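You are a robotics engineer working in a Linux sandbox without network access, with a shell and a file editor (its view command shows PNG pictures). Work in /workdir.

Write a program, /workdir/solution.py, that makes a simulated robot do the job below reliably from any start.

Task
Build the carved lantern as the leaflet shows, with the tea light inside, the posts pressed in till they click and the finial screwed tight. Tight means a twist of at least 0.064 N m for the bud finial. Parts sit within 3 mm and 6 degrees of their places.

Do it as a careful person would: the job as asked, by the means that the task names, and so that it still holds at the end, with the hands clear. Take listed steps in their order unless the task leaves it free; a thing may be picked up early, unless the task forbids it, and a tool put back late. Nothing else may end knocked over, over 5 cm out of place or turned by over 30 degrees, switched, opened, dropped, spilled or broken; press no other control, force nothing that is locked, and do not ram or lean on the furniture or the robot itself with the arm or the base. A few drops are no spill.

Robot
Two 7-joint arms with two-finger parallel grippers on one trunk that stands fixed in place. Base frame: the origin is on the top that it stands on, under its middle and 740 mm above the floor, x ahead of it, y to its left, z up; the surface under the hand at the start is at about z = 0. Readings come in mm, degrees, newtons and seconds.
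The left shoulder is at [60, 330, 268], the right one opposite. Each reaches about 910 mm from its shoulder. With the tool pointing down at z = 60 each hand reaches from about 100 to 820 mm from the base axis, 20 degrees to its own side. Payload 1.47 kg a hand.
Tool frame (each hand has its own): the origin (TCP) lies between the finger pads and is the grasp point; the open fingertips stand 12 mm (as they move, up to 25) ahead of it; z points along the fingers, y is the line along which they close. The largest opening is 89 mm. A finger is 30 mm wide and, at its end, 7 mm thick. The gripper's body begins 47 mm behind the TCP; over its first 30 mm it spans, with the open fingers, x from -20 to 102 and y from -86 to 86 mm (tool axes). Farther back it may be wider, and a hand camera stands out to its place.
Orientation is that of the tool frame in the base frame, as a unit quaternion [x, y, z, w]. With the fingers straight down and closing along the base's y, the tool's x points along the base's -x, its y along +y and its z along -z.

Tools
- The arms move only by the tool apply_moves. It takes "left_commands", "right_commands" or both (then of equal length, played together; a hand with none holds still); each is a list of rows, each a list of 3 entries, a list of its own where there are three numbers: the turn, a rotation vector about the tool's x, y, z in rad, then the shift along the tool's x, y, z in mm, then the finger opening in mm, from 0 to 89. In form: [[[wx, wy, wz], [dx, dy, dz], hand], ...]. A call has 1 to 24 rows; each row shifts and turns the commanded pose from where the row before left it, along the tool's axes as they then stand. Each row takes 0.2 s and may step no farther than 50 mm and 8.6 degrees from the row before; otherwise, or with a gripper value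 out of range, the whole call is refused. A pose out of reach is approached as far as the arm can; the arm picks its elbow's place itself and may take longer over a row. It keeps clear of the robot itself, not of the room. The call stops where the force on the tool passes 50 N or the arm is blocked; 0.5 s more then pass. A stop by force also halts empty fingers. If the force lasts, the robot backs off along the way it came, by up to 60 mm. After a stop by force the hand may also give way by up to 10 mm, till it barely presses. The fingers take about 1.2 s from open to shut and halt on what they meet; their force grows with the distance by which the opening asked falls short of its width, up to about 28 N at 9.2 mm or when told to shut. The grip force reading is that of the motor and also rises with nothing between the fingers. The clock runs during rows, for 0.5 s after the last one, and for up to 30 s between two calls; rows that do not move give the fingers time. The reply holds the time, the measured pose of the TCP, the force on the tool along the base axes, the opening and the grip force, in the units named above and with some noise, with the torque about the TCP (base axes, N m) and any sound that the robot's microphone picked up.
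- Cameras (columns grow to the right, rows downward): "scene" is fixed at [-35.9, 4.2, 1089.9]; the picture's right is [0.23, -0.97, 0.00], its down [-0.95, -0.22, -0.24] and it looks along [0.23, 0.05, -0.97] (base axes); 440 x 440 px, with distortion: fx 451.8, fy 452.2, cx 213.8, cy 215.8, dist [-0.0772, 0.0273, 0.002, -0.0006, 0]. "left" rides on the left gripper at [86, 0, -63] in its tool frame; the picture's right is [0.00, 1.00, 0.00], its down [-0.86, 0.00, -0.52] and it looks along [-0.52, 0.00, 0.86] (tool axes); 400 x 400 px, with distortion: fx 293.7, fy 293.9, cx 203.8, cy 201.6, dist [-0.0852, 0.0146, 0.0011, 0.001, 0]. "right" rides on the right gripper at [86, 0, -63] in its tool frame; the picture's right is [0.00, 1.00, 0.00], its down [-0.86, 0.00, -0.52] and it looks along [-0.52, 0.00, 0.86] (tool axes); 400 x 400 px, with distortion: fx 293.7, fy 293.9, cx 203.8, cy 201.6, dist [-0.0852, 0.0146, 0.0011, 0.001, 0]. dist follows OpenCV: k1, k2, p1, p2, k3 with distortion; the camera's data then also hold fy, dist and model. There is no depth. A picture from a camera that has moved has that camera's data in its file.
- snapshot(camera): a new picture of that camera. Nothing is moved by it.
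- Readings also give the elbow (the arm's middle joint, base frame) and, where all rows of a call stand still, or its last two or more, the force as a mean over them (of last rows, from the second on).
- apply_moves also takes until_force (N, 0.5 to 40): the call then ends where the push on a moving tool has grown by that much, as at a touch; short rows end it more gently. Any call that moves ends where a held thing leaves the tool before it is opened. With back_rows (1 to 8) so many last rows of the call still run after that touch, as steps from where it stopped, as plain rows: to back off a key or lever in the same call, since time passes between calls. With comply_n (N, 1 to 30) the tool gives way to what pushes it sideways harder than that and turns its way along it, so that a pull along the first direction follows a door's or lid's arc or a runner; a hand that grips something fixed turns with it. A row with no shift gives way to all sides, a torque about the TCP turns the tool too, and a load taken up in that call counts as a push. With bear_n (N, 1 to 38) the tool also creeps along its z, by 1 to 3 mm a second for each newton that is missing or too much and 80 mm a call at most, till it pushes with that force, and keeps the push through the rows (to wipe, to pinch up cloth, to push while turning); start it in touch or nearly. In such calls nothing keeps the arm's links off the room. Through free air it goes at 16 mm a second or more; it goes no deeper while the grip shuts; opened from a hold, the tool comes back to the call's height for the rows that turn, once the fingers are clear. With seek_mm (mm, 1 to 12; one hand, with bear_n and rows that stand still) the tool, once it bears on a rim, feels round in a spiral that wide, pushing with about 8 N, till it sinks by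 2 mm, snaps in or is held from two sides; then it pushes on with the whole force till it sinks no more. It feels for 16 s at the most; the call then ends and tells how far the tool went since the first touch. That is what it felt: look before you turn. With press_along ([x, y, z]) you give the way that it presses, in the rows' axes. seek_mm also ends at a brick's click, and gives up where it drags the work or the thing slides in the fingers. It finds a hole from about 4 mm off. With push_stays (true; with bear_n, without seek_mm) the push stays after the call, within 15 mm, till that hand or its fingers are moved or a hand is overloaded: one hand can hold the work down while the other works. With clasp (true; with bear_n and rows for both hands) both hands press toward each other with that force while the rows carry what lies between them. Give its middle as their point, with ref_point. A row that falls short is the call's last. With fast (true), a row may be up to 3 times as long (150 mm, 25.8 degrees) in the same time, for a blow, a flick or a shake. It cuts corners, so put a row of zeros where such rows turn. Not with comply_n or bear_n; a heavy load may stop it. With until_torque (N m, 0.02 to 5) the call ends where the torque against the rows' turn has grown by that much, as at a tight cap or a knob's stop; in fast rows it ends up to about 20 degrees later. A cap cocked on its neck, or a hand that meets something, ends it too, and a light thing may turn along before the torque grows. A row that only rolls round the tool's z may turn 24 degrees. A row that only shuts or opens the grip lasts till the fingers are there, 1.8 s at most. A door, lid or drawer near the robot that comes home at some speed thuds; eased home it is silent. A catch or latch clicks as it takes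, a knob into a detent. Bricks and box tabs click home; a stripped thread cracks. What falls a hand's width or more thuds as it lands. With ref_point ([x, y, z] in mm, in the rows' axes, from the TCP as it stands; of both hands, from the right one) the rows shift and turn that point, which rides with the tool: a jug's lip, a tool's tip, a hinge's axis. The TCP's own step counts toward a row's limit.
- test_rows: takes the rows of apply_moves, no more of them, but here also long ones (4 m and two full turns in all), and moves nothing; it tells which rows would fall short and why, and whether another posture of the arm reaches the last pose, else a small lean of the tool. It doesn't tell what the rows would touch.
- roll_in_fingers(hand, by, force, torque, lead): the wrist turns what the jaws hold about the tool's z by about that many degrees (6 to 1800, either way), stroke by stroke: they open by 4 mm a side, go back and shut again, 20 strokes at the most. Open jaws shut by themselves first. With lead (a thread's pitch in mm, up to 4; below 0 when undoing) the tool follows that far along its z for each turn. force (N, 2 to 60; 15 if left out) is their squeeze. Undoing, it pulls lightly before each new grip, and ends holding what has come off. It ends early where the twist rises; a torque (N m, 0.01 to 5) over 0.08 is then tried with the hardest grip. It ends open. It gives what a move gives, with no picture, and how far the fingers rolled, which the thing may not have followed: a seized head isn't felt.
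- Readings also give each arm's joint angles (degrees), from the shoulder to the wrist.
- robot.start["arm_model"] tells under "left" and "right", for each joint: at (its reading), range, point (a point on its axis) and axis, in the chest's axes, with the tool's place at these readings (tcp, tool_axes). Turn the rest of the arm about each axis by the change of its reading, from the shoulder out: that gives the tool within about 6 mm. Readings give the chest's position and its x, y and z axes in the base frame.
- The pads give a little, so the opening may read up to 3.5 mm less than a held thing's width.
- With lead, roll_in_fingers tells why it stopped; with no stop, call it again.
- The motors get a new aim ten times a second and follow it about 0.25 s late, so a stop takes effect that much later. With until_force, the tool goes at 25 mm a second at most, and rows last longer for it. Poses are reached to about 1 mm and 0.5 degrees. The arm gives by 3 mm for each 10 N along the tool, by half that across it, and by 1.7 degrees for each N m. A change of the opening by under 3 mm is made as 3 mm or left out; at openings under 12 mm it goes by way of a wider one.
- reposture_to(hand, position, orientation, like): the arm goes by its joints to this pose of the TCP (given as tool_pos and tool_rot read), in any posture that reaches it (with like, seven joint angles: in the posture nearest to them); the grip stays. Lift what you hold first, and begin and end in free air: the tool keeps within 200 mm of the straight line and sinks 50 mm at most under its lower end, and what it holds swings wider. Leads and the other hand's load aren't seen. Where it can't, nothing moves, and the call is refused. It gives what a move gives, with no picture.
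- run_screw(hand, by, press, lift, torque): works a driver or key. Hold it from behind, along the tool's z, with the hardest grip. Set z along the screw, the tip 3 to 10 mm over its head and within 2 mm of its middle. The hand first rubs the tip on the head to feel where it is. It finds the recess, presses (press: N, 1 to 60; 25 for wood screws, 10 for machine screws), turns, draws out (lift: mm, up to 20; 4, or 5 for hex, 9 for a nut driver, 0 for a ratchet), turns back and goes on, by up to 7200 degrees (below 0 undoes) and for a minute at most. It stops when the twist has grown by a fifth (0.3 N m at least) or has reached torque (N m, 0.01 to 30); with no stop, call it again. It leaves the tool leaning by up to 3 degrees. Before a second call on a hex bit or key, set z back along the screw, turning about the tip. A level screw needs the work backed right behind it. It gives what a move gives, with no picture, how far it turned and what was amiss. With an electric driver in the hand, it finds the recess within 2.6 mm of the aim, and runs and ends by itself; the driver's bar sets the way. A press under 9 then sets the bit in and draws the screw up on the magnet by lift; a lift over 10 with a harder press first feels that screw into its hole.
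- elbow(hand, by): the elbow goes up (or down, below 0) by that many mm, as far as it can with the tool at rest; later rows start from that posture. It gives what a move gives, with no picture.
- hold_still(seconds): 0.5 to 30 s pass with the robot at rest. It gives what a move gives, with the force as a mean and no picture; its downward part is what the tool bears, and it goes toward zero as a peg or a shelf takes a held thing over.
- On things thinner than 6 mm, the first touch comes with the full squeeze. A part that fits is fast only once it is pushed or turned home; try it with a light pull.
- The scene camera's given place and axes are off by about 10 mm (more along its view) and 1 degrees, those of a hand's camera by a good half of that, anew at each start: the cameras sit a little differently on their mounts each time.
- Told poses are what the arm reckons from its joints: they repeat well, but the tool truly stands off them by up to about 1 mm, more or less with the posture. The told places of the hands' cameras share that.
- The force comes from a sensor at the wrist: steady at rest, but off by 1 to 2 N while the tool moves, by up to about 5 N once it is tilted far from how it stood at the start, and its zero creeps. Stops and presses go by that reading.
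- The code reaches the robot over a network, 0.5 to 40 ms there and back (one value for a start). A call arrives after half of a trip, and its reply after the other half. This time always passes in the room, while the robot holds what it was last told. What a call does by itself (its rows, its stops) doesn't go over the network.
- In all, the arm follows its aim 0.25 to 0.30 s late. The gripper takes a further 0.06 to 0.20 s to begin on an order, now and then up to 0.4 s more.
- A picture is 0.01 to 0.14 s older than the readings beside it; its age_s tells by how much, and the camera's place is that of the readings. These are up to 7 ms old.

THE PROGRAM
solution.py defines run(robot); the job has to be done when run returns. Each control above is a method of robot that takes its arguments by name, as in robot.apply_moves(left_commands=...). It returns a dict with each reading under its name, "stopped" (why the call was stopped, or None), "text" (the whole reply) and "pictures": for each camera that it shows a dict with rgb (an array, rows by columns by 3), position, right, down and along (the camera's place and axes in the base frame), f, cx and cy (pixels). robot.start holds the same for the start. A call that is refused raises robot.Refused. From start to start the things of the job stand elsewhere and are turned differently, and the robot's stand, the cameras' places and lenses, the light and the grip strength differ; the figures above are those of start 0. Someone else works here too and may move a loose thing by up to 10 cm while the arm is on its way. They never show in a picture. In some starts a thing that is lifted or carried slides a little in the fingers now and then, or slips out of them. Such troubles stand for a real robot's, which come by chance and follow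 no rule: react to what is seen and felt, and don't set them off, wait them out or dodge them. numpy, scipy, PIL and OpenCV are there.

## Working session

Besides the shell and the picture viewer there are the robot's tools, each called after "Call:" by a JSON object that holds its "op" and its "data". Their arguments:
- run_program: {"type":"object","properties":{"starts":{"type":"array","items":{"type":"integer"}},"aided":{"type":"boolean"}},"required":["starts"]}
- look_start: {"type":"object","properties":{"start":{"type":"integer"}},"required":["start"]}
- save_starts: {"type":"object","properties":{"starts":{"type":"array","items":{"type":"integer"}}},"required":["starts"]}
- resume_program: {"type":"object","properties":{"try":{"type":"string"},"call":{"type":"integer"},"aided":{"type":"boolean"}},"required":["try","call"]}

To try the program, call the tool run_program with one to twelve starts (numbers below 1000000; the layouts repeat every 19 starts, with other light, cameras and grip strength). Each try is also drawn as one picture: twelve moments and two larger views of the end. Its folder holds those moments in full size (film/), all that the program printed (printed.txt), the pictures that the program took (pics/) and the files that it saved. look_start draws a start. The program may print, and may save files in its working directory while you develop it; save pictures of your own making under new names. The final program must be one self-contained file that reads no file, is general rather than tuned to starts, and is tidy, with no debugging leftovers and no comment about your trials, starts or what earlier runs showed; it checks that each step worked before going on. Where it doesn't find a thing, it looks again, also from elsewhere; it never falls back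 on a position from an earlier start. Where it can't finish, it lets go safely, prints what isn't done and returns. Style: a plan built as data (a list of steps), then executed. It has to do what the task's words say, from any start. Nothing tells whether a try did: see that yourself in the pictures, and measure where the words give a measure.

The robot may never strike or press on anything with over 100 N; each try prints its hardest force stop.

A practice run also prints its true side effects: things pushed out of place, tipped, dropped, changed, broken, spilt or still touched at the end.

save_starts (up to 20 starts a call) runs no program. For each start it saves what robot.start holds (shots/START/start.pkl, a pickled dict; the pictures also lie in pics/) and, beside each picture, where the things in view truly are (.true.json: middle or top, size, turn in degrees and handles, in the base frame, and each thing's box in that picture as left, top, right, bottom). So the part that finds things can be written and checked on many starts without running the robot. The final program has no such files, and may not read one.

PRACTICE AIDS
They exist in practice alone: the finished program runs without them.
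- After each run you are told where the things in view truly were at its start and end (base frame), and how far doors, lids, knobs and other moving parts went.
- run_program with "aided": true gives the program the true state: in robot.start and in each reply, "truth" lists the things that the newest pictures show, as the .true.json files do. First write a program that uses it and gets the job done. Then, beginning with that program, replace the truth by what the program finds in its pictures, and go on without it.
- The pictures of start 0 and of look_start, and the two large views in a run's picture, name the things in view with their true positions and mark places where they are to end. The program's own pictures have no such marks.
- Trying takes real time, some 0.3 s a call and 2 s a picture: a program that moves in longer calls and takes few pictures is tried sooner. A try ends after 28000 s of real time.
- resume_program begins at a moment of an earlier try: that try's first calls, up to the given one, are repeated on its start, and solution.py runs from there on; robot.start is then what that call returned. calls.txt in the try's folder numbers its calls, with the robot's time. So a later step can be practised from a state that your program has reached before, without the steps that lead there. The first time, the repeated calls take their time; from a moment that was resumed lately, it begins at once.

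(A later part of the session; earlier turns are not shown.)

View /workdir/out/ov0.png

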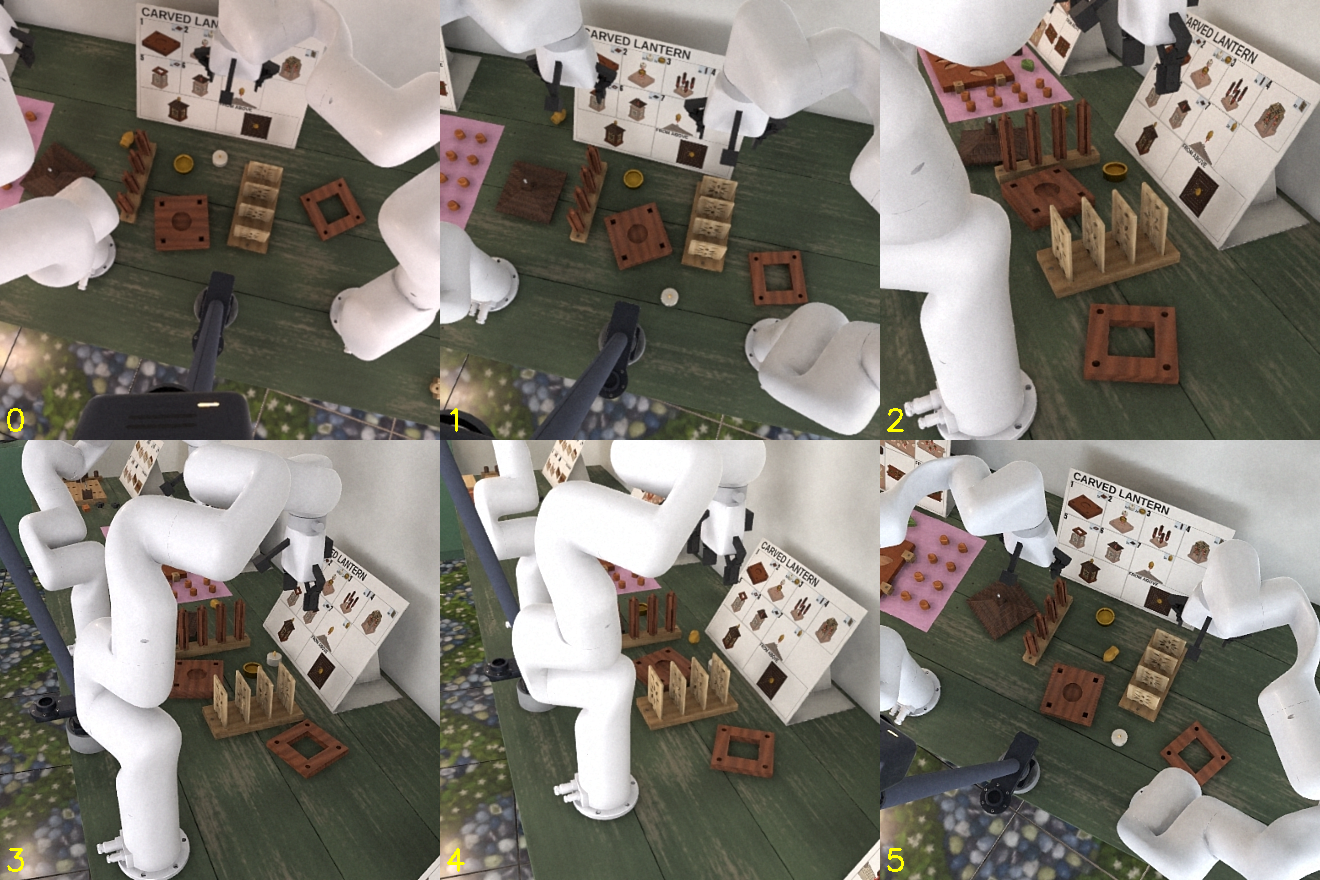

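View /workdir/out/ov1.png

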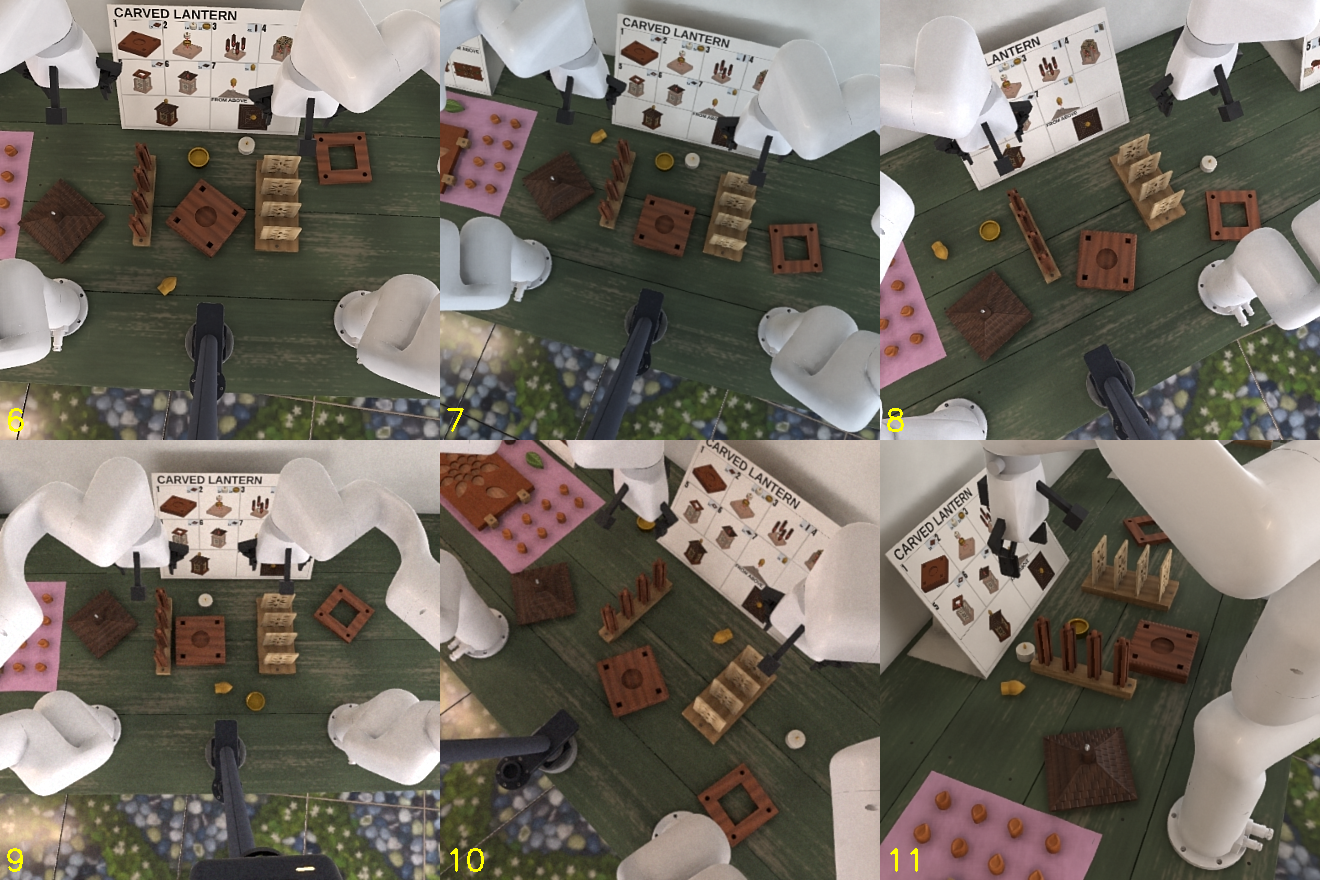

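View /workdir/out/ov2.png

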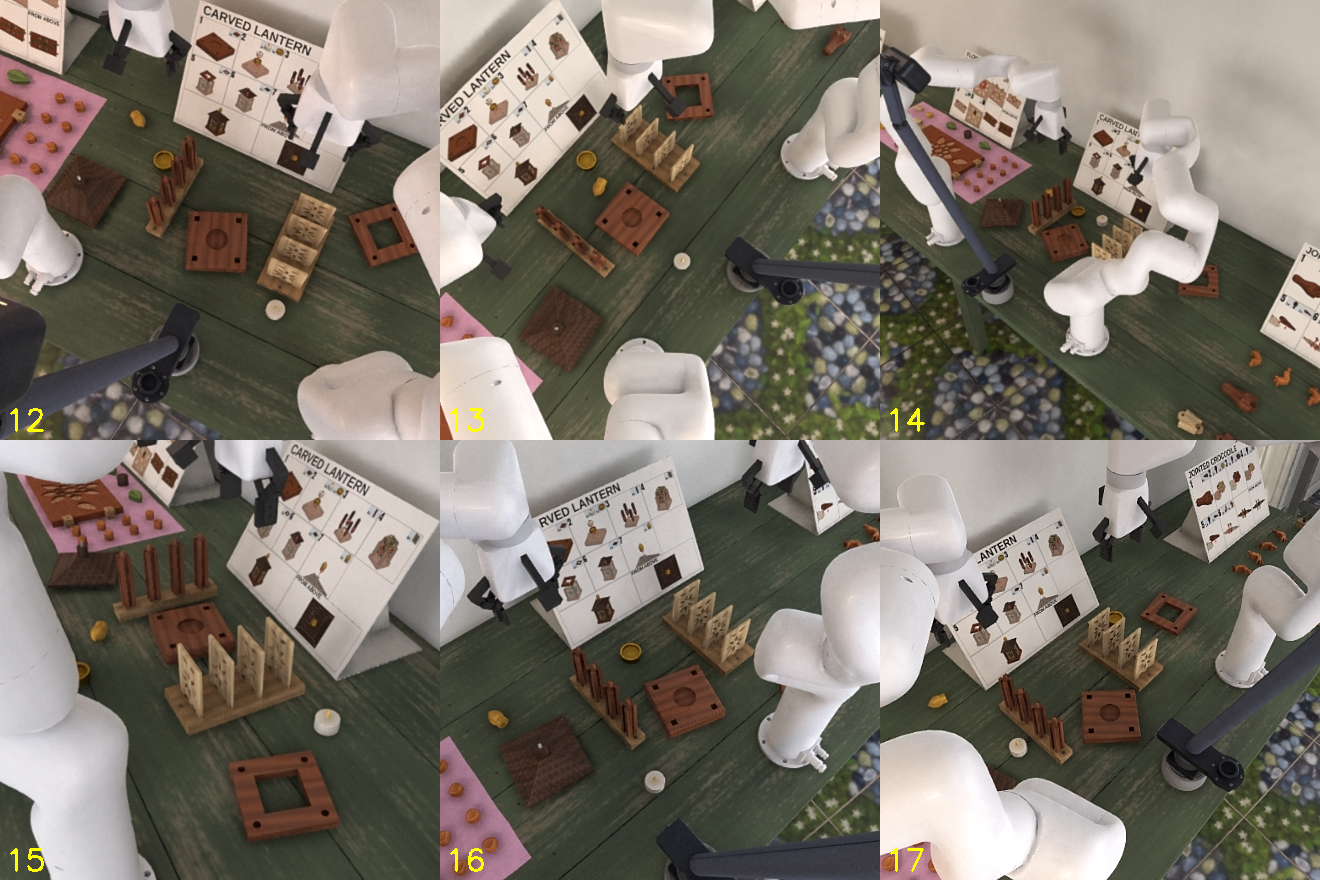

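```bash
cd /workdir; cat > dev/lib0.py <<'E'
import numpy as np, pickle, math
from scipy.spatial.transform import Rotation as Rot
DOWN = np.diag([-1.0, 1.0, -1.0])
def rz(d): return Rot.from_euler('z', d, degrees=True).as_matrix()
def ry(d): return Rot.from_euler('y', d, degrees=True).as_matrix()
def rx(d): return Rot.from_euler('x', d, degrees=True).as_matrix()
CAM=np.array([86,0,-63.]); 
class H:
    def __init__(s, robot):
        s.r=robot; s.last=robot.start; s.open={'left':89,'right':89}; s.n=0; s.shots=[]
    def pose(s,h):
        return np.array(s.last[h+'_tool_pos']), Rot.from_quat(s.last[h+'_tool_rot']).as_matrix()
    def rows(s,h,p,R,step=45,opening=None):
        p0,R0=s.pose(h)
        if opening is not None: s.open[h]=opening
        w=Rot.from_matrix(R0.T@R).as_rotvec()
        n=int(max(1,math.ceil(np.linalg.norm(p-p0)/step),math.ceil(np.degrees(np.linalg.norm(w))/8)))
        out=[]
        for i in range(n):
            Ri=R0@Rot.from_rotvec(w*i/n).as_matrix()
            out.append([list(map(float,w/n)),list(map(float,Ri.T@(p-p0)/n)),float(s.open[h])])
        return out
    def go(s,h,p,R,step=45,opening=None,**kw):
        p=np.array(p,float)
        rows=s.rows(h,p,R,step,opening)
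        for i in range(0,len(rows),24):
            s.last=s.r.apply_moves(**{h+'_commands':rows[i:i+24]},**kw)
        q,Q=s.pose(h)
        print('go',h,np.round(p,1),'err',np.round(q-p,1),round(np.degrees(Rot.from_matrix(Q.T@R).magnitude()),2),s.last['stopped'],'t',s.last['time'],'F',s.last[h+'_ft_force'],'J',s.last[h+'_joint angles'])
        return s.last
    def snap(s,c,name=''):
        r=s.r.snapshot(camera=c)
        p=r['pictures'][c]; p['name']=name; p['cam']=c
        for h in ('left','right'):
            p[h+'_tool_pos']=s.last[h+'_tool_pos']; p[h+'_tool_rot']=s.last[h+'_tool_rot']
        s.shots.append(p); pickle.dump(s.shots,open('shots.pkl','wb'))
        return r
    def camat(s,h,target,R,dist,name=''):
        along=R@np.array([-0.516,0,0.8566])
        c=np.array(target)-along*dist
        s.go(h,c-R@CAM,R); s.snap(h,name)
E
cat dev/lib0.py > solution.py; cat >> solution.py <<'E'
def run(robot):
    h=H(robot)
    print([m for m in dir(robot) if not m.startswith('_')])
    print(robot.start.get('truth'))
    r=h.go('right',[300,68,330],DOWN)
    print(r['text']); print(r.keys()); print(r['pictures'].keys())
    R=ry(-32)@DOWN
    h.go('right',[300,68,330],R)
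    def lp(u,v):
        return np.array([435+v*134/297,106-u,v*265/297])
    h.camat('right',lp(0,150),R,330,'all')
    r=h.snap('scene'); print(r['text']); print(r.keys())
    for v in (235,150):
        for u in ((-150,-50,50,150) if v==235 else (150,50,-50,-150)):
            h.camat('right',lp(u,v),R,175,f'l{u}_{v}')
E
```

```text
(no output)
```

Call:
{"op": "run_program", "data": {"starts": [0], "aided": true}}

```text
start 0: the program ran to its end; ended at 15 s after 21 calls; force stops 0; side effects: none; picture: runs/003_start0/film.png
truly, at the start (base frame, mm): lantern base middle [181.0, 128.0, 13.0], turned -74.0 degrees; brass candle cup middle [329.0, 161.0, 9.0], turned 103.0 degrees; battery tea light middle [365.0, 75.0, 19.0], turned 83.0 degrees; pierced panel middle [181.0, -40.0, 57.0], turned -90.0 degrees; pierced panel middle [233.0, -40.0, 57.0], turned -90.0 degrees; pierced panel middle [285.0, -40.0, 57.0], turned -90.0 degrees; pierced panel middle [337.0, -40.0, 57.0], turned -90.0 degrees; top frame middle [302.0, -229.0, 7.0], turned 38.0 degrees; lantern roof middle [222.0, 464.0, 39.0], turned -112.0 degrees; grooved post middle [181.0, 260.0, 74.0], turned -90.0 degrees; grooved post middle [233.0, 260.0, 74.0], turned -90.0 degrees; grooved post middle [285.0, 260.0, 74.0], turned -90.0 degrees; grooved post middle [337.0, 260.0, 74.0], turned -90.0 degrees; bud finial middle [364.0, 318.0, 15.0], turned 167.0 degrees; carved lantern leaflet middle [531.0, 106.0, 133.0], turned -89.0 degrees; round petal middle [369.0, 588.0, 10.0], turned 89.0 degrees
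truly, at the end (base frame, mm): lantern base middle [181.0, 128.0, 13.0], turned -74.0 degrees; brass candle cup middle [329.0, 161.0, 9.0], turned 103.0 degrees; battery tea light middle [365.0, 75.0, 19.0], turned 83.0 degrees; pierced panel middle [181.0, -40.0, 57.0], turned -90.0 degrees; pierced panel middle [233.0, -40.0, 57.0], turned -90.0 degrees; pierced panel middle [285.0, -40.0, 57.0], turned -90.0 degrees; pierced panel middle [337.0, -40.0, 57.0], turned -90.0 degrees; top frame middle [302.0, -229.0, 7.0], turned 38.0 degrees; lantern roof middle [222.0, 464.0, 39.0], turned -112.0 degrees; grooved post middle [181.0, 260.0, 74.0], turned -90.0 degrees; grooved post middle [233.0, 260.0, 74.0], turned -90.0 degrees; grooved post middle [285.0, 260.0, 74.0], turned -90.0 degrees; grooved post middle [337.0, 260.0, 74.0], turned -90.0 degrees; bud finial middle [364.0, 318.0, 15.0], turned 167.0 degrees; carved lantern leaflet middle [531.0, 106.0, 133.0], turned -89.0 degrees; round petal middle [369.0, 588.0, 10.0], turned 89.0 degrees
.0, -0.1, 0.0]
left_ft_torque: [0.0, 0.0, 0.0]
left_gripper_width: 88.7
left_grasp_force: 0.1
left_joint angles: [-53.0, -29.3, 17.3, 122.3, 8.4, 86.0, 141.6]
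left_elbow: [12.1, 241.1, 548.0]
right_tool_pos: [299.5, 68.0, 330.3]
right_tool_rot: [0.0, 1.0, 0.0, 0.001]
right_ft_force: [0.1, -0.4, -0.1]
right_ft_torque: [0.06, 0.01, 0.0]
right_gripper_width: 88.7
right_grasp_force: 0.1
right_joint angles: [47.0, -3.0, 11.6, 103.4, 0.6, 79.4, -121.5]
right_elbow: [77.2, -296.0, 563.0]
right joints allow a turn about the tool's z of: [290.0, -50.0]
chest position: [0.0, 0.2, 268.2]
chest axes: [[1.0, 0.0, 0.0], [0.0, 1.0, 0.0], [0.0, 0.0, 1.0]]
dict_keys(['stopped', 'text', 'time', 'left_tool_pos', 'left_tool_rot', 'left_ft_force', 'left_ft_torque', 'left_gripper_width', 'left_grasp_force', 'left_joint angles', 'left_elbow', 'right_tool_pos', 'right_tool_rot', 'right_ft_force', 'right_ft_torque', 'right_gripper_width', 'right_grasp_force', 'right_joint angles', 'right_elbow', "right joints allow a turn about the tool's z of", 'chest position', 'chest axes', 'truth', 'pictures'])
dict_keys([])
go right [300.  68. 330.] err [ 0.4 -0.3  0.4] 0.5 None t 2.9 F [0.0, -0.5, -0.4] J [48.8, -13.6, 20.7, 120.6, -27.8, 62.9, -99.8]
go right [314.8 106.  275.5] err [ 0.4  0.  -0.6] 0.3 None t 3.9 F [0.1, -0.3, 0.4] J [47.7, -2.9, 23.0, 118.6, -35.1, 58.0, -91.8]
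taken
dict_keys(['stopped', 'text', 'taken', 'truth', 'pictures'])
go right [491.3 256.  281.1] err [ 0.8 -0.8  0.2] 0.37 None t 5.7 F [0.0, 0.3, 0.3] J [52.0, 43.3, 18.5, 55.6, -43.7, 72.2, -105.5]
go right [491.3 156.  281.1] err [0.7 1.2 0.4] 0.17 None t 7.6 F [0.1, -0.1, 0.0] J [39.9, 22.0, 20.1, 88.7, -41.0, 58.7, -104.1]
go right [491.3  56.  281.1] err [-0.4 -0.6 -0.7] 0.37 None t 8.7 F [0.1, 0.3, 0.1] J [30.5, 5.1, 18.8, 111.1, -35.2, 47.3, -110.9]
go right [491.3 -44.  281.1] err [ 0.8 -0.1 -0.6] 0.42 None t 9.9 F [-0.2, 0.0, -0.2] J [25.3, -8.7, 13.3, 127.3, -28.1, 38.8, -122.3]
go right [453.  -44.  205.3] err [ 0.4 -0.1  1.1] 0.17 None t 11.6 F [-0.2, -0.1, -0.2] J [24.5, -8.2, 16.3, 138.1, -38.1, 30.5, -108.7]
go right [453.   56.  205.3] err [-0.7  0.1 -0.9] 0.42 None t 12.8 F [-0.1, 0.0, -0.1] J [29.1, 6.2, 22.6, 121.5, -44.0, 40.3, -97.8]
go right [453.  156.  205.3] err [ 0.5 -0.7  0.7] 0.3 None t 13.9 F [-0.1, 0.0, 0.2] J [40.1, 21.7, 21.4, 100.7, -47.2, 51.3, -92.7]
go right [453.  256.  205.3] err [-0.5  0.7 -0.4] 0.2 None t 15.2 F [0.1, 0.3, -0.2] J [50.5, 40.4, 21.0, 72.4, -48.9, 63.4, -93.9]
```

```bash
cd /workdir; ls -R runs/003_start0 | head -80; head -c 1500 runs/003_start0/printed.txt; cat runs/003_start0/calls.txt | head; cat > dev/mont.py <<'E'
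import sys, pickle, numpy as np, cv2
# usage: mont.py shots.pkl out scale cols idx...
sh=pickle.load(open(sys.argv[1],'rb')); out=sys.argv[2]; sc=float(sys.argv[3]); cols=int(sys.argv[4])
idx=[int(a) for a in sys.argv[5:]] or range(len(sh))
ims=[]
for i in idx:
    im=sh[i]['rgb'][:,:,::-1]
    im=cv2.resize(im,(int(400*sc),)*2,interpolation=cv2.INTER_CUBIC)
    if sh[i].get('cam')!='scene': im=im[::-1,::-1].copy()
    cv2.putText(im,f"{i} {sh[i].get('name','')}",(5,15),0,0.5,(0,255,255),1)
    ims.append(im)
while len(ims)%cols: ims.append(np.zeros_like(ims[0]))
cv2.imwrite(out,np.vstack([np.hstack(ims[i:i+cols]) for i in range(0,len(ims),cols)]))
E
python3 dev/mont.py runs/003_start0/shots.pkl out/a.png 2.2 1 0; python3 dev/mont.py runs/003_start0/shots.pkl out/b.png 1.8 2 2 3 4 5;  python3 dev/mont.py runs/003_start0/shots.pkl out/c.png 1.8 2 9 8 7 6
```

```text
runs/003_start0:
calls.txt
film
film.png
pics
printed.txt
shots.pkl
solution.py

runs/003_start0/film:
00_0s.png
01_0s.png
02_4s.png
03_4s.png
04_4s.png
05_10s.png
06_10s.png
07_15s.png
08_15s.png
09_15s.png
10_15s.png
11_15s.png

runs/003_start0/pics:
000_left.json
000_left.png
000_right.json
000_right.png
000_scene.json
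000_scene.png
004_right.json
004_right.png
005_scene.json
005_scene.png
007_right.json
007_right.png
009_right.json
009_right.png
011_right.json
011_right.png
014_right.json
014_right.png
016_right.json
016_right.png
018_right.json
018_right.png
020_right.json
020_right.png
023_right.json
023_right.png
['Refused', 'start']
[{'name': 'lantern base', 'centre': [181.0, 128.0, 13.0], 'size': [130.0, 130.0, 26.0], 'yaw': -74.0, 'tilt': 0, 'foot_top_z': [0.0, 26.0]}, {'name': 'brass candle cup', 'centre': [329.0, 161.0, 9.0], 'size': [48.0, 48.0, 18.0], 'yaw': 103.0, 'tilt': 0, 'foot_top_z': [0.0, 18.0]}, {'name': 'battery tea light', 'centre': [365.0, 75.0, 19.0], 'size': [38.0, 38.0, 37.0], 'yaw': 83.0, 'tilt': 0, 'foot_top_z': [0.0, 37.0]}, {'name': 'pierced panel', 'centre': [181.0, -40.0, 57.0], 'size': [78.0, 6.0, 106.0], 'yaw': -90.0, 'tilt': 0, 'foot_top_z': [4.0, 110.0]}, {'name': 'pierced panel', 'centre': [233.0, -40.0, 57.0], 'size': [78.0, 6.0, 106.0], 'yaw': -90.0, 'tilt': 0, 'foot_top_z': [4.0, 110.0]}, {'name': 'pierced panel', 'centre': [285.0, -40.0, 57.0], 'size': [78.0, 6.0, 106.0], 'yaw': -90.0, 'tilt': 0, 'foot_top_z': [4.0, 110.0]}, {'name': 'pierced panel', 'centre': [337.0, -40.0, 57.0], 'size': [78.0, 6.0, 106.0], 'yaw': -90.0, 'tilt': 0, 'foot_top_z': [4.0, 110.0]}, {'name': 'top frame', 'centre': [302.0, -229.0, 7.0], 'size': [122.0, 122.0, 14.0], 'yaw': 38.0, 'tilt': 0, 'foot_top_z': [0.0, 14.0]}, {'name': 'lantern roof', 'centre': [222.0, 464.0, 39.0], 'size': [142.0, 142.0, 77.0], 'yaw': -112.0, 'tilt': 0, 'foot_top_z': [0.0, 77.0]}, {'name': 'grooved post', 'centre': [181.0, 260.0, 74.0], 'size': [22.0, 22.0, 135.0], 'yaw': -90.0, 'tilt': 0, 'foot_top_z': [6.0, 141.0]}, {'name': 'grooved post', 'centre': [233.0, 260.0, 74.0], 'size': [22.0, 22.0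, 11 1.5 s apply_moves
2 2.9 s apply_moves
3 3.9 s apply_moves
4 3.9 s snapshot
5 3.9 s snapshot
6 5.7 s apply_moves
7 5.7 s snapshot
8 7.6 s apply_moves
9 7.6 s snapshot
10 8.7 s apply_moves
```

View /workdir/out/a.png

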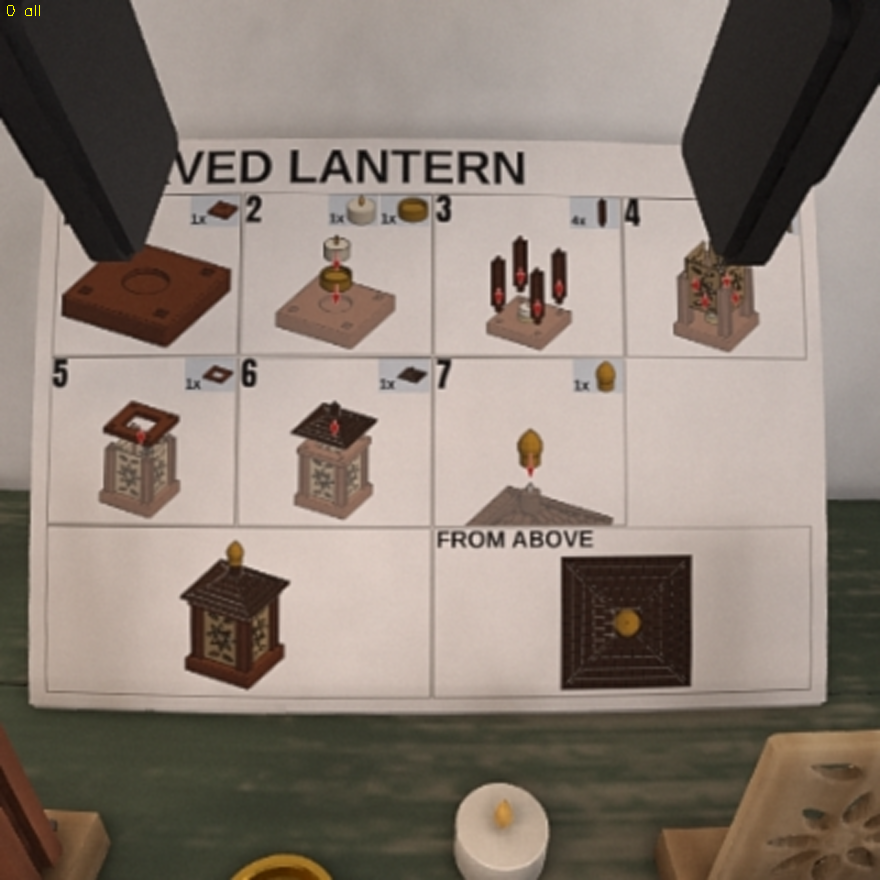

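View /workdir/out/b.png

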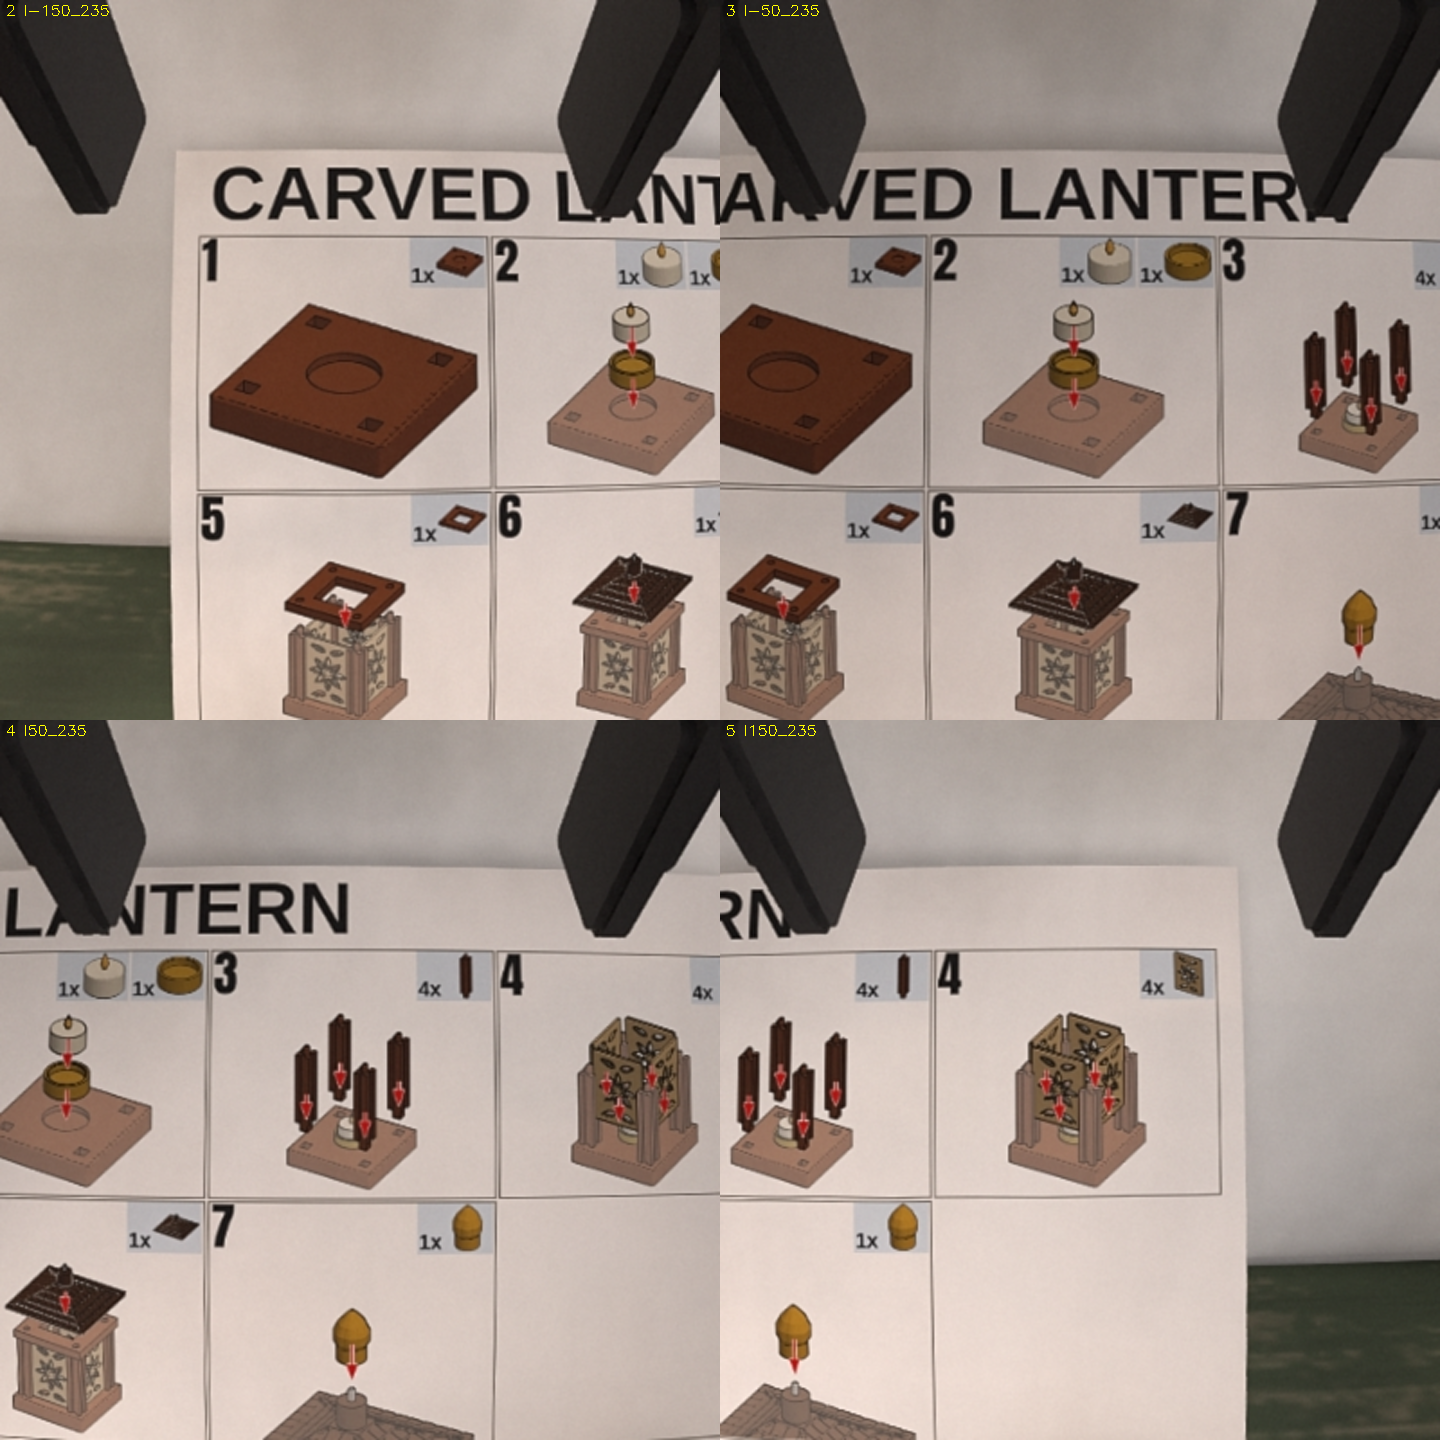

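View /workdir/out/c.png

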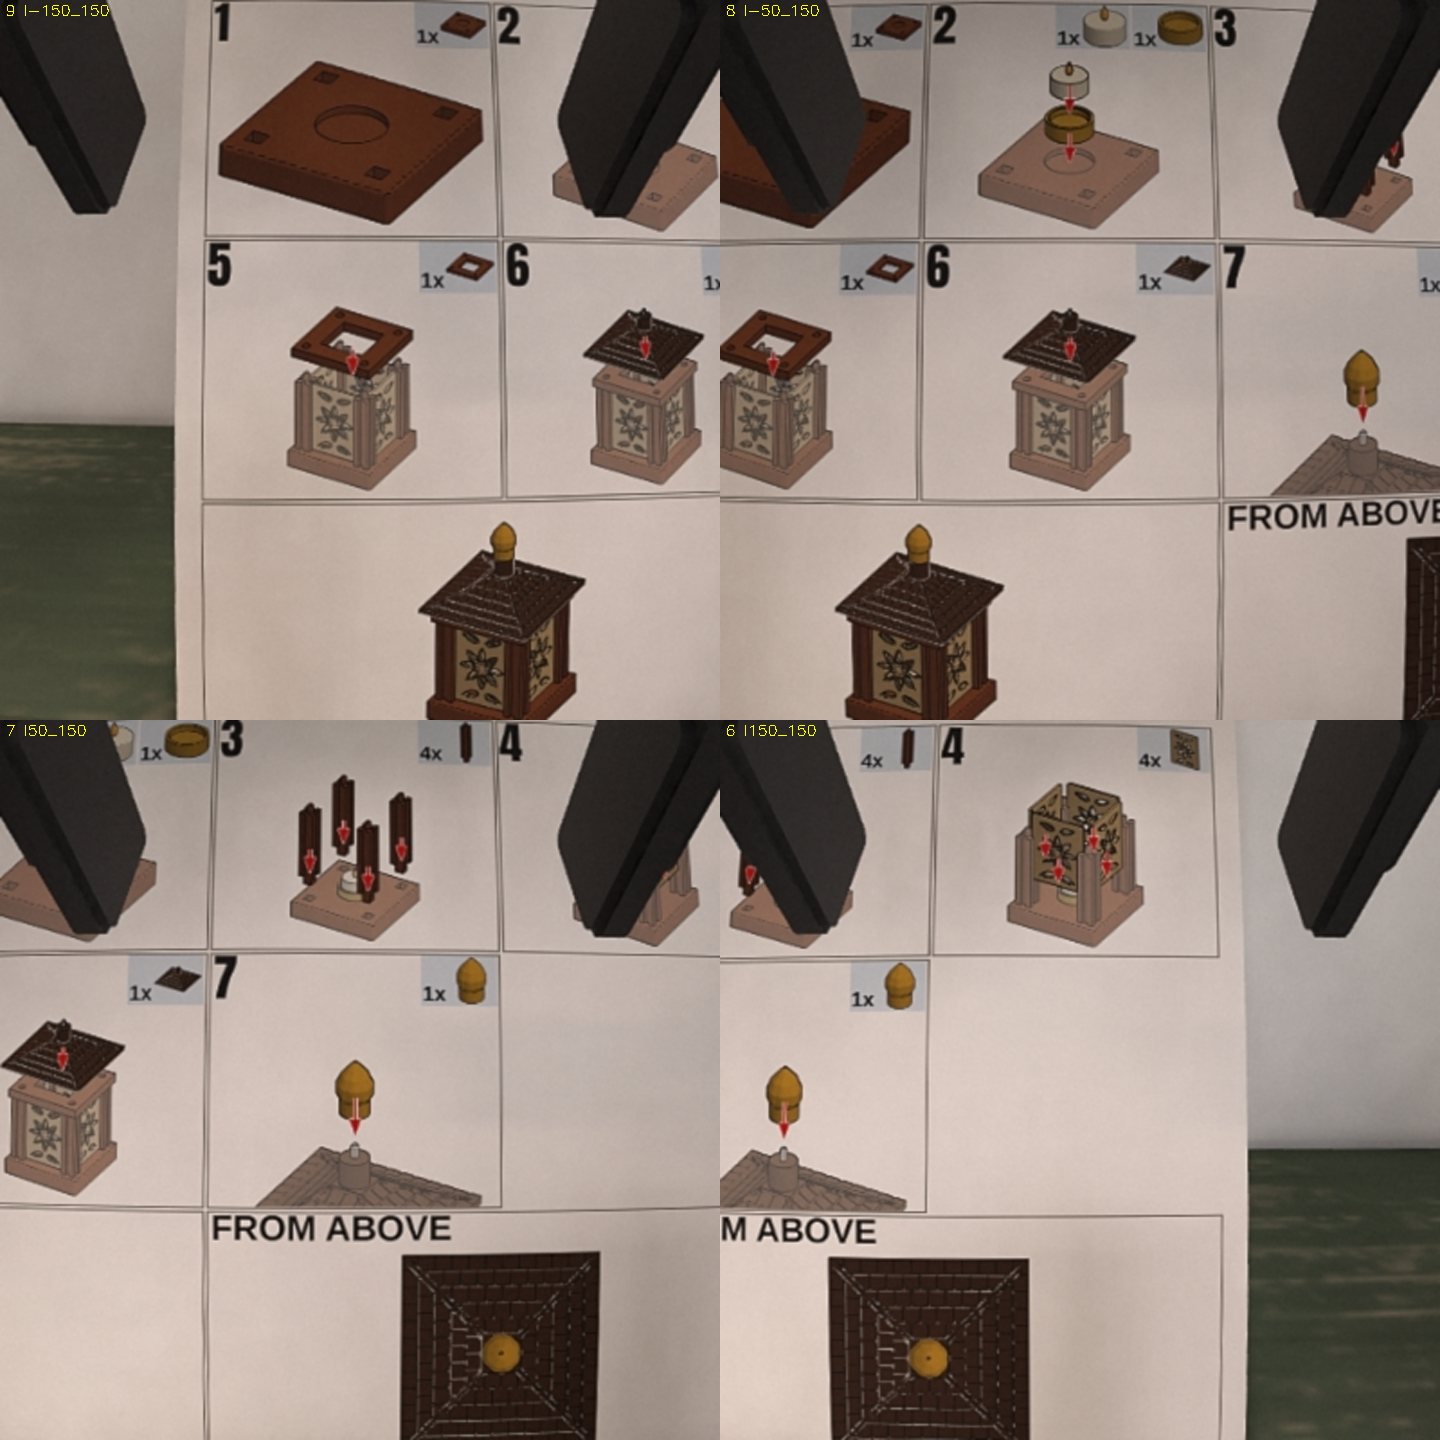

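```bash
cd /workdir; cat dev/lib0.py > solution.py; cat >> solution.py <<'E'
def run(robot):
    h=H(robot)
    V=ry(31)@DOWN   # camera straight down
    h.go('right',[330,-100,330],DOWN)
    h.camat('right',[302,-229,14],V,200,'frame')
    h.camat('right',[302,-229,14],DOWN,200,'frame2')
    h.go('right',[300,-100,250],DOWN)
    h.camat('right',[259,-40,110],V,200,'panels')
    h.camat('right',[181,-40,70],ry(-20)@DOWN,220,'panels2')
    h.go('right',[250,0,250],DOWN)
    h.camat('right',[181,128,26],V,200,'base')
    h.camat('right',[181,128,26],DOWN,200,'base2')
    h.camat('right',[181,128,26],V,150,'base3')
    h.go('right',[300,100,220],DOWN)
    h.camat('right',[340,120,18],V,160,'cup')
    h.camat('right',[329,161,18],DOWN,150,'cup2')
    h.camat('right',[365,75,18],DOWN,150,'light2')
    h.go('right',[300,100,300],DOWN)
    h.go('right',[330,-200,330],DOWN)
    h.camat('left',[222,464,40],V,220,'roof')
    h.camat('left',[222,464,60],DOWN,170,'roof2')
    h.go('left',[300,400,260],DOWN)
    h.camat('left',[364,318,15],V,200,'finial')
    h.go('left',[300,400,260],DOWN)
    h.camat('left',[259,260,141],V,150,'posts')
    h.camat('left',[233,260,141],V,125,'posts1')
    h.camat('left',[233,260,141],DOWN,125,'posts2')
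    h.go('left',[300,400,260],DOWN)
    R=rz(-90)@ry(-25)@DOWN
    h.go('left',[300,400,260],R)
    h.camat('left',[285,260,75],R,200,'posts3')
    h.go('left',[364,420,200],R)
    h.camat('left',[364,318,15],rz(-90)@DOWN,140,'finial2')
E
```

```text
(no output)
```

Call:
{"op": "run_program", "data": {"starts": [0]}}

```text
start 0: the program ran to its end; ended at 50 s after 47 calls; force stops 0; side effects: none; picture: runs/004_start0/film.png
truly, at the start (base frame, mm): lantern base middle [181.0, 128.0, 13.0], turned -74.0 degrees; brass candle cup middle [329.0, 161.0, 9.0], turned 103.0 degrees; battery tea light middle [365.0, 75.0, 19.0], turned 83.0 degrees; pierced panel middle [181.0, -40.0, 57.0], turned -90.0 degrees; pierced panel middle [233.0, -40.0, 57.0], turned -90.0 degrees; pierced panel middle [285.0, -40.0, 57.0], turned -90.0 degrees; pierced panel middle [337.0, -40.0, 57.0], turned -90.0 degrees; top frame middle [302.0, -229.0, 7.0], turned 38.0 degrees; lantern roof middle [222.0, 464.0, 39.0], turned -112.0 degrees; grooved post middle [181.0, 260.0, 74.0], turned -90.0 degrees; grooved post middle [233.0, 260.0, 74.0], turned -90.0 degrees; grooved post middle [285.0, 260.0, 74.0], turned -90.0 degrees; grooved post middle [337.0, 260.0, 74.0], turned -90.0 degrees; bud finial middle [364.0, 318.0, 15.0], turned 167.0 degrees; carved lantern leaflet middle [531.0, 106.0, 133.0], turned -89.0 degrees; round petal middle [369.0, 588.0, 10.0], turned 89.0 degrees
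truly, at the end (base frame, mm): lantern base middle [181.0, 128.0, 13.0], turned -74.0 degrees; brass candle cup middle [329.0, 161.0, 9.0], turned 103.0 degrees; battery tea light middle [365.0, 75.0, 19.0], turned 83.0 degrees; pierced panel middle [181.0, -40.0, 57.0], turned -90.0 degrees; pierced panel middle [233.0, -40.0, 57.0], turned -90.0 degrees; pierced panel middle [285.0, -40.0, 57.0], turned -90.0 degrees; pierced panel middle [337.0, -40.0, 57.0], turned -90.0 degrees; top frame middle [302.0, -229.0, 7.0], turned 38.0 degrees; lantern roof middle [316.0, 434.0, 39.0], turned -113.0 degrees; grooved post middle [181.0, 260.0, 74.0], turned -90.0 degrees; grooved post middle [233.0, 260.0, 74.0], turned -90.0 degrees; grooved post middle [285.0, 260.0, 74.0], turned -90.0 degrees; grooved post middle [337.0, 260.0, 74.0], turned -90.0 degrees; bud finial middle [364.0, 318.0, 15.0], turned 167.0 degrees; carved lantern leaflet middle [531.0, 106.0, 133.0], turned -89.0 degrees; round petal middle [239.0, 588.0, 10.0], turned -81.0 degrees
ght [300. 100. 220.] err [-0.3  0.9 -0.9] 0.28 None t 19.5 F [0.0, 0.1, -0.1] J [45.9, 5.1, 15.6, 112.6, -1.8, 62.5, -117.9]
go right [381.1 120.   79.7] err [0.1 1.3 1.3] 0.21 None t 21.6 F [0.0, 0.1, 0.2] J [36.4, 43.6, 12.8, 80.7, 13.9, 78.5, -138.0]
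go right [337.6 161.   83.5] err [-0.2 -1.4 -0.6] 0.23 None t 23.8 F [0.1, 0.0, -0.1] J [53.7, 27.6, 7.5, 105.1, -4.6, 47.4, -116.5]
go right [373.6  75.   83.5] err [-0.1  0.2  0.4] 0.34 None t 25.0 F [-0.1, -0.4, -0.1] J [45.7, 19.3, 6.9, 117.7, -3.7, 43.2, -125.3]
go right [300. 100. 300.] err [1.1 0.3 0.6] 0.11 None t 26.9 F [0.0, -0.1, 0.0] J [48.2, 2.8, 12.8, 101.7, -0.6, 75.5, -118.9]
go right [ 330. -200.  330.] err [-1.5 -0.1 -1.3] 0.5 None t 29.0 F [0.2, -0.1, -0.1] J [40.2, -35.9, -10.4, 131.6, -5.9, 84.1, -147.4]
go left [263.  464.  161.7] err [0.1 0.  0.2] 0.3 None t 30.5 F [0.1, -0.5, -0.1] J [-53.4, -17.6, 29.7, 144.1, -5.0, 79.2, 154.9]
go left [220.3 464.  142.6] err [-0.6  0.1 -0.7] 0.16 None t 31.9 F [0.0, -0.1, 0.0] J [-48.4, -54.2, 9.3, 172.0, 8.5, 62.2, 133.2]
go left [300. 400. 260.] err [ 0.2 -1.2  0.4] 0.53 None t 33.2 F [0.0, 0.1, 0.0] J [-42.7, -50.2, 19.8, 148.9, 14.9, 79.8, 147.8]
go left [405.  318.  116.7] err [-0.   0.4  0.5] 0.22 None t 35.9 F [-0.2, 0.0, 0.3] J [-116.9, -23.6, 113.9, 122.3, 18.1, 80.8, 164.6]
go left [300. 400. 260.] err [ 0.2 -0.8 -0.7] 0.47 None t 37.7 F [0.1, 0.3, 0.1] J [-56.4, -54.7, 28.4, 148.4, 23.2, 83.3, 137.8]
go left [300.1 260.  192.7] err [0.3 0.  0.9] 0.34 None t 39.1 F [0.1, -0.1, 0.3] J [-61.8, -35.5, 63.9, 135.2, 25.3, 96.5, 163.4]
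go left [274.1 260.  167.7] err [ 0.9  1.1 -0.3] 0.25 None t 39.9 F [0.1, 0.0, 0.3] J [-57.5, -38.9, 62.4, 142.3, 27.9, 93.5, 161.8]
go left [254.5 260.  185.1] err [-0.5 -0.5  0.1] 0.26 None t 41.8 F [0.3, -0.5, 0.4] J [-19.6, -68.1, 33.2, 164.5, 31.0, 81.1, 168.8]
go left [300. 400. 260.] err [ 0.2  0.3 -0.3] 0.26 None t 43.2 F [0.1, -0.3, -0.1] J [-41.3, -49.5, 18.3, 149.0, 14.2, 79.4, 148.0]
go left [300. 400. 260.] err [ 0.5  0.2 -0.4] 0.5 None t 46.1 F [0.0, -0.1, -0.4] J [-15.9, -37.1, -15.6, 144.2, 12.4, 83.7, 59.9]
go left [285.  321.4 165.9] err [-0.3 -0.6  0.3] 0.41 None t 47.3 F [0.2, -0.5, 0.2] J [-12.4, -43.5, -7.7, 164.6, 19.9, 68.1, 63.6]
go left [364. 420. 200.] err [-0.2  1.   0.3] 0.13 None t 48.6 F [0.0, 0.0, -0.3] J [-13.8, -19.3, -16.3, 141.1, 17.6, 70.7, 53.6]
go left [364.  304.2  71.9] err [ 0.  -1.2  0.6] 0.23 None t 50.1 F [0.7, 0.0, -0.4] J [-7.5, -14.7, 13.7, 161.5, 6.6, 33.0, 90.1]
```

```bash
cd /workdir; python3 dev/mont.py runs/004_start0/shots.pkl out/a.png 1.3 3 0 1 2 3 4 5 7 8 9; python3 dev/mont.py runs/004_start0/shots.pkl out/b.png 1.3 3 10 11 12 13 14 15 16 17 6
```

```text
(no output)
```

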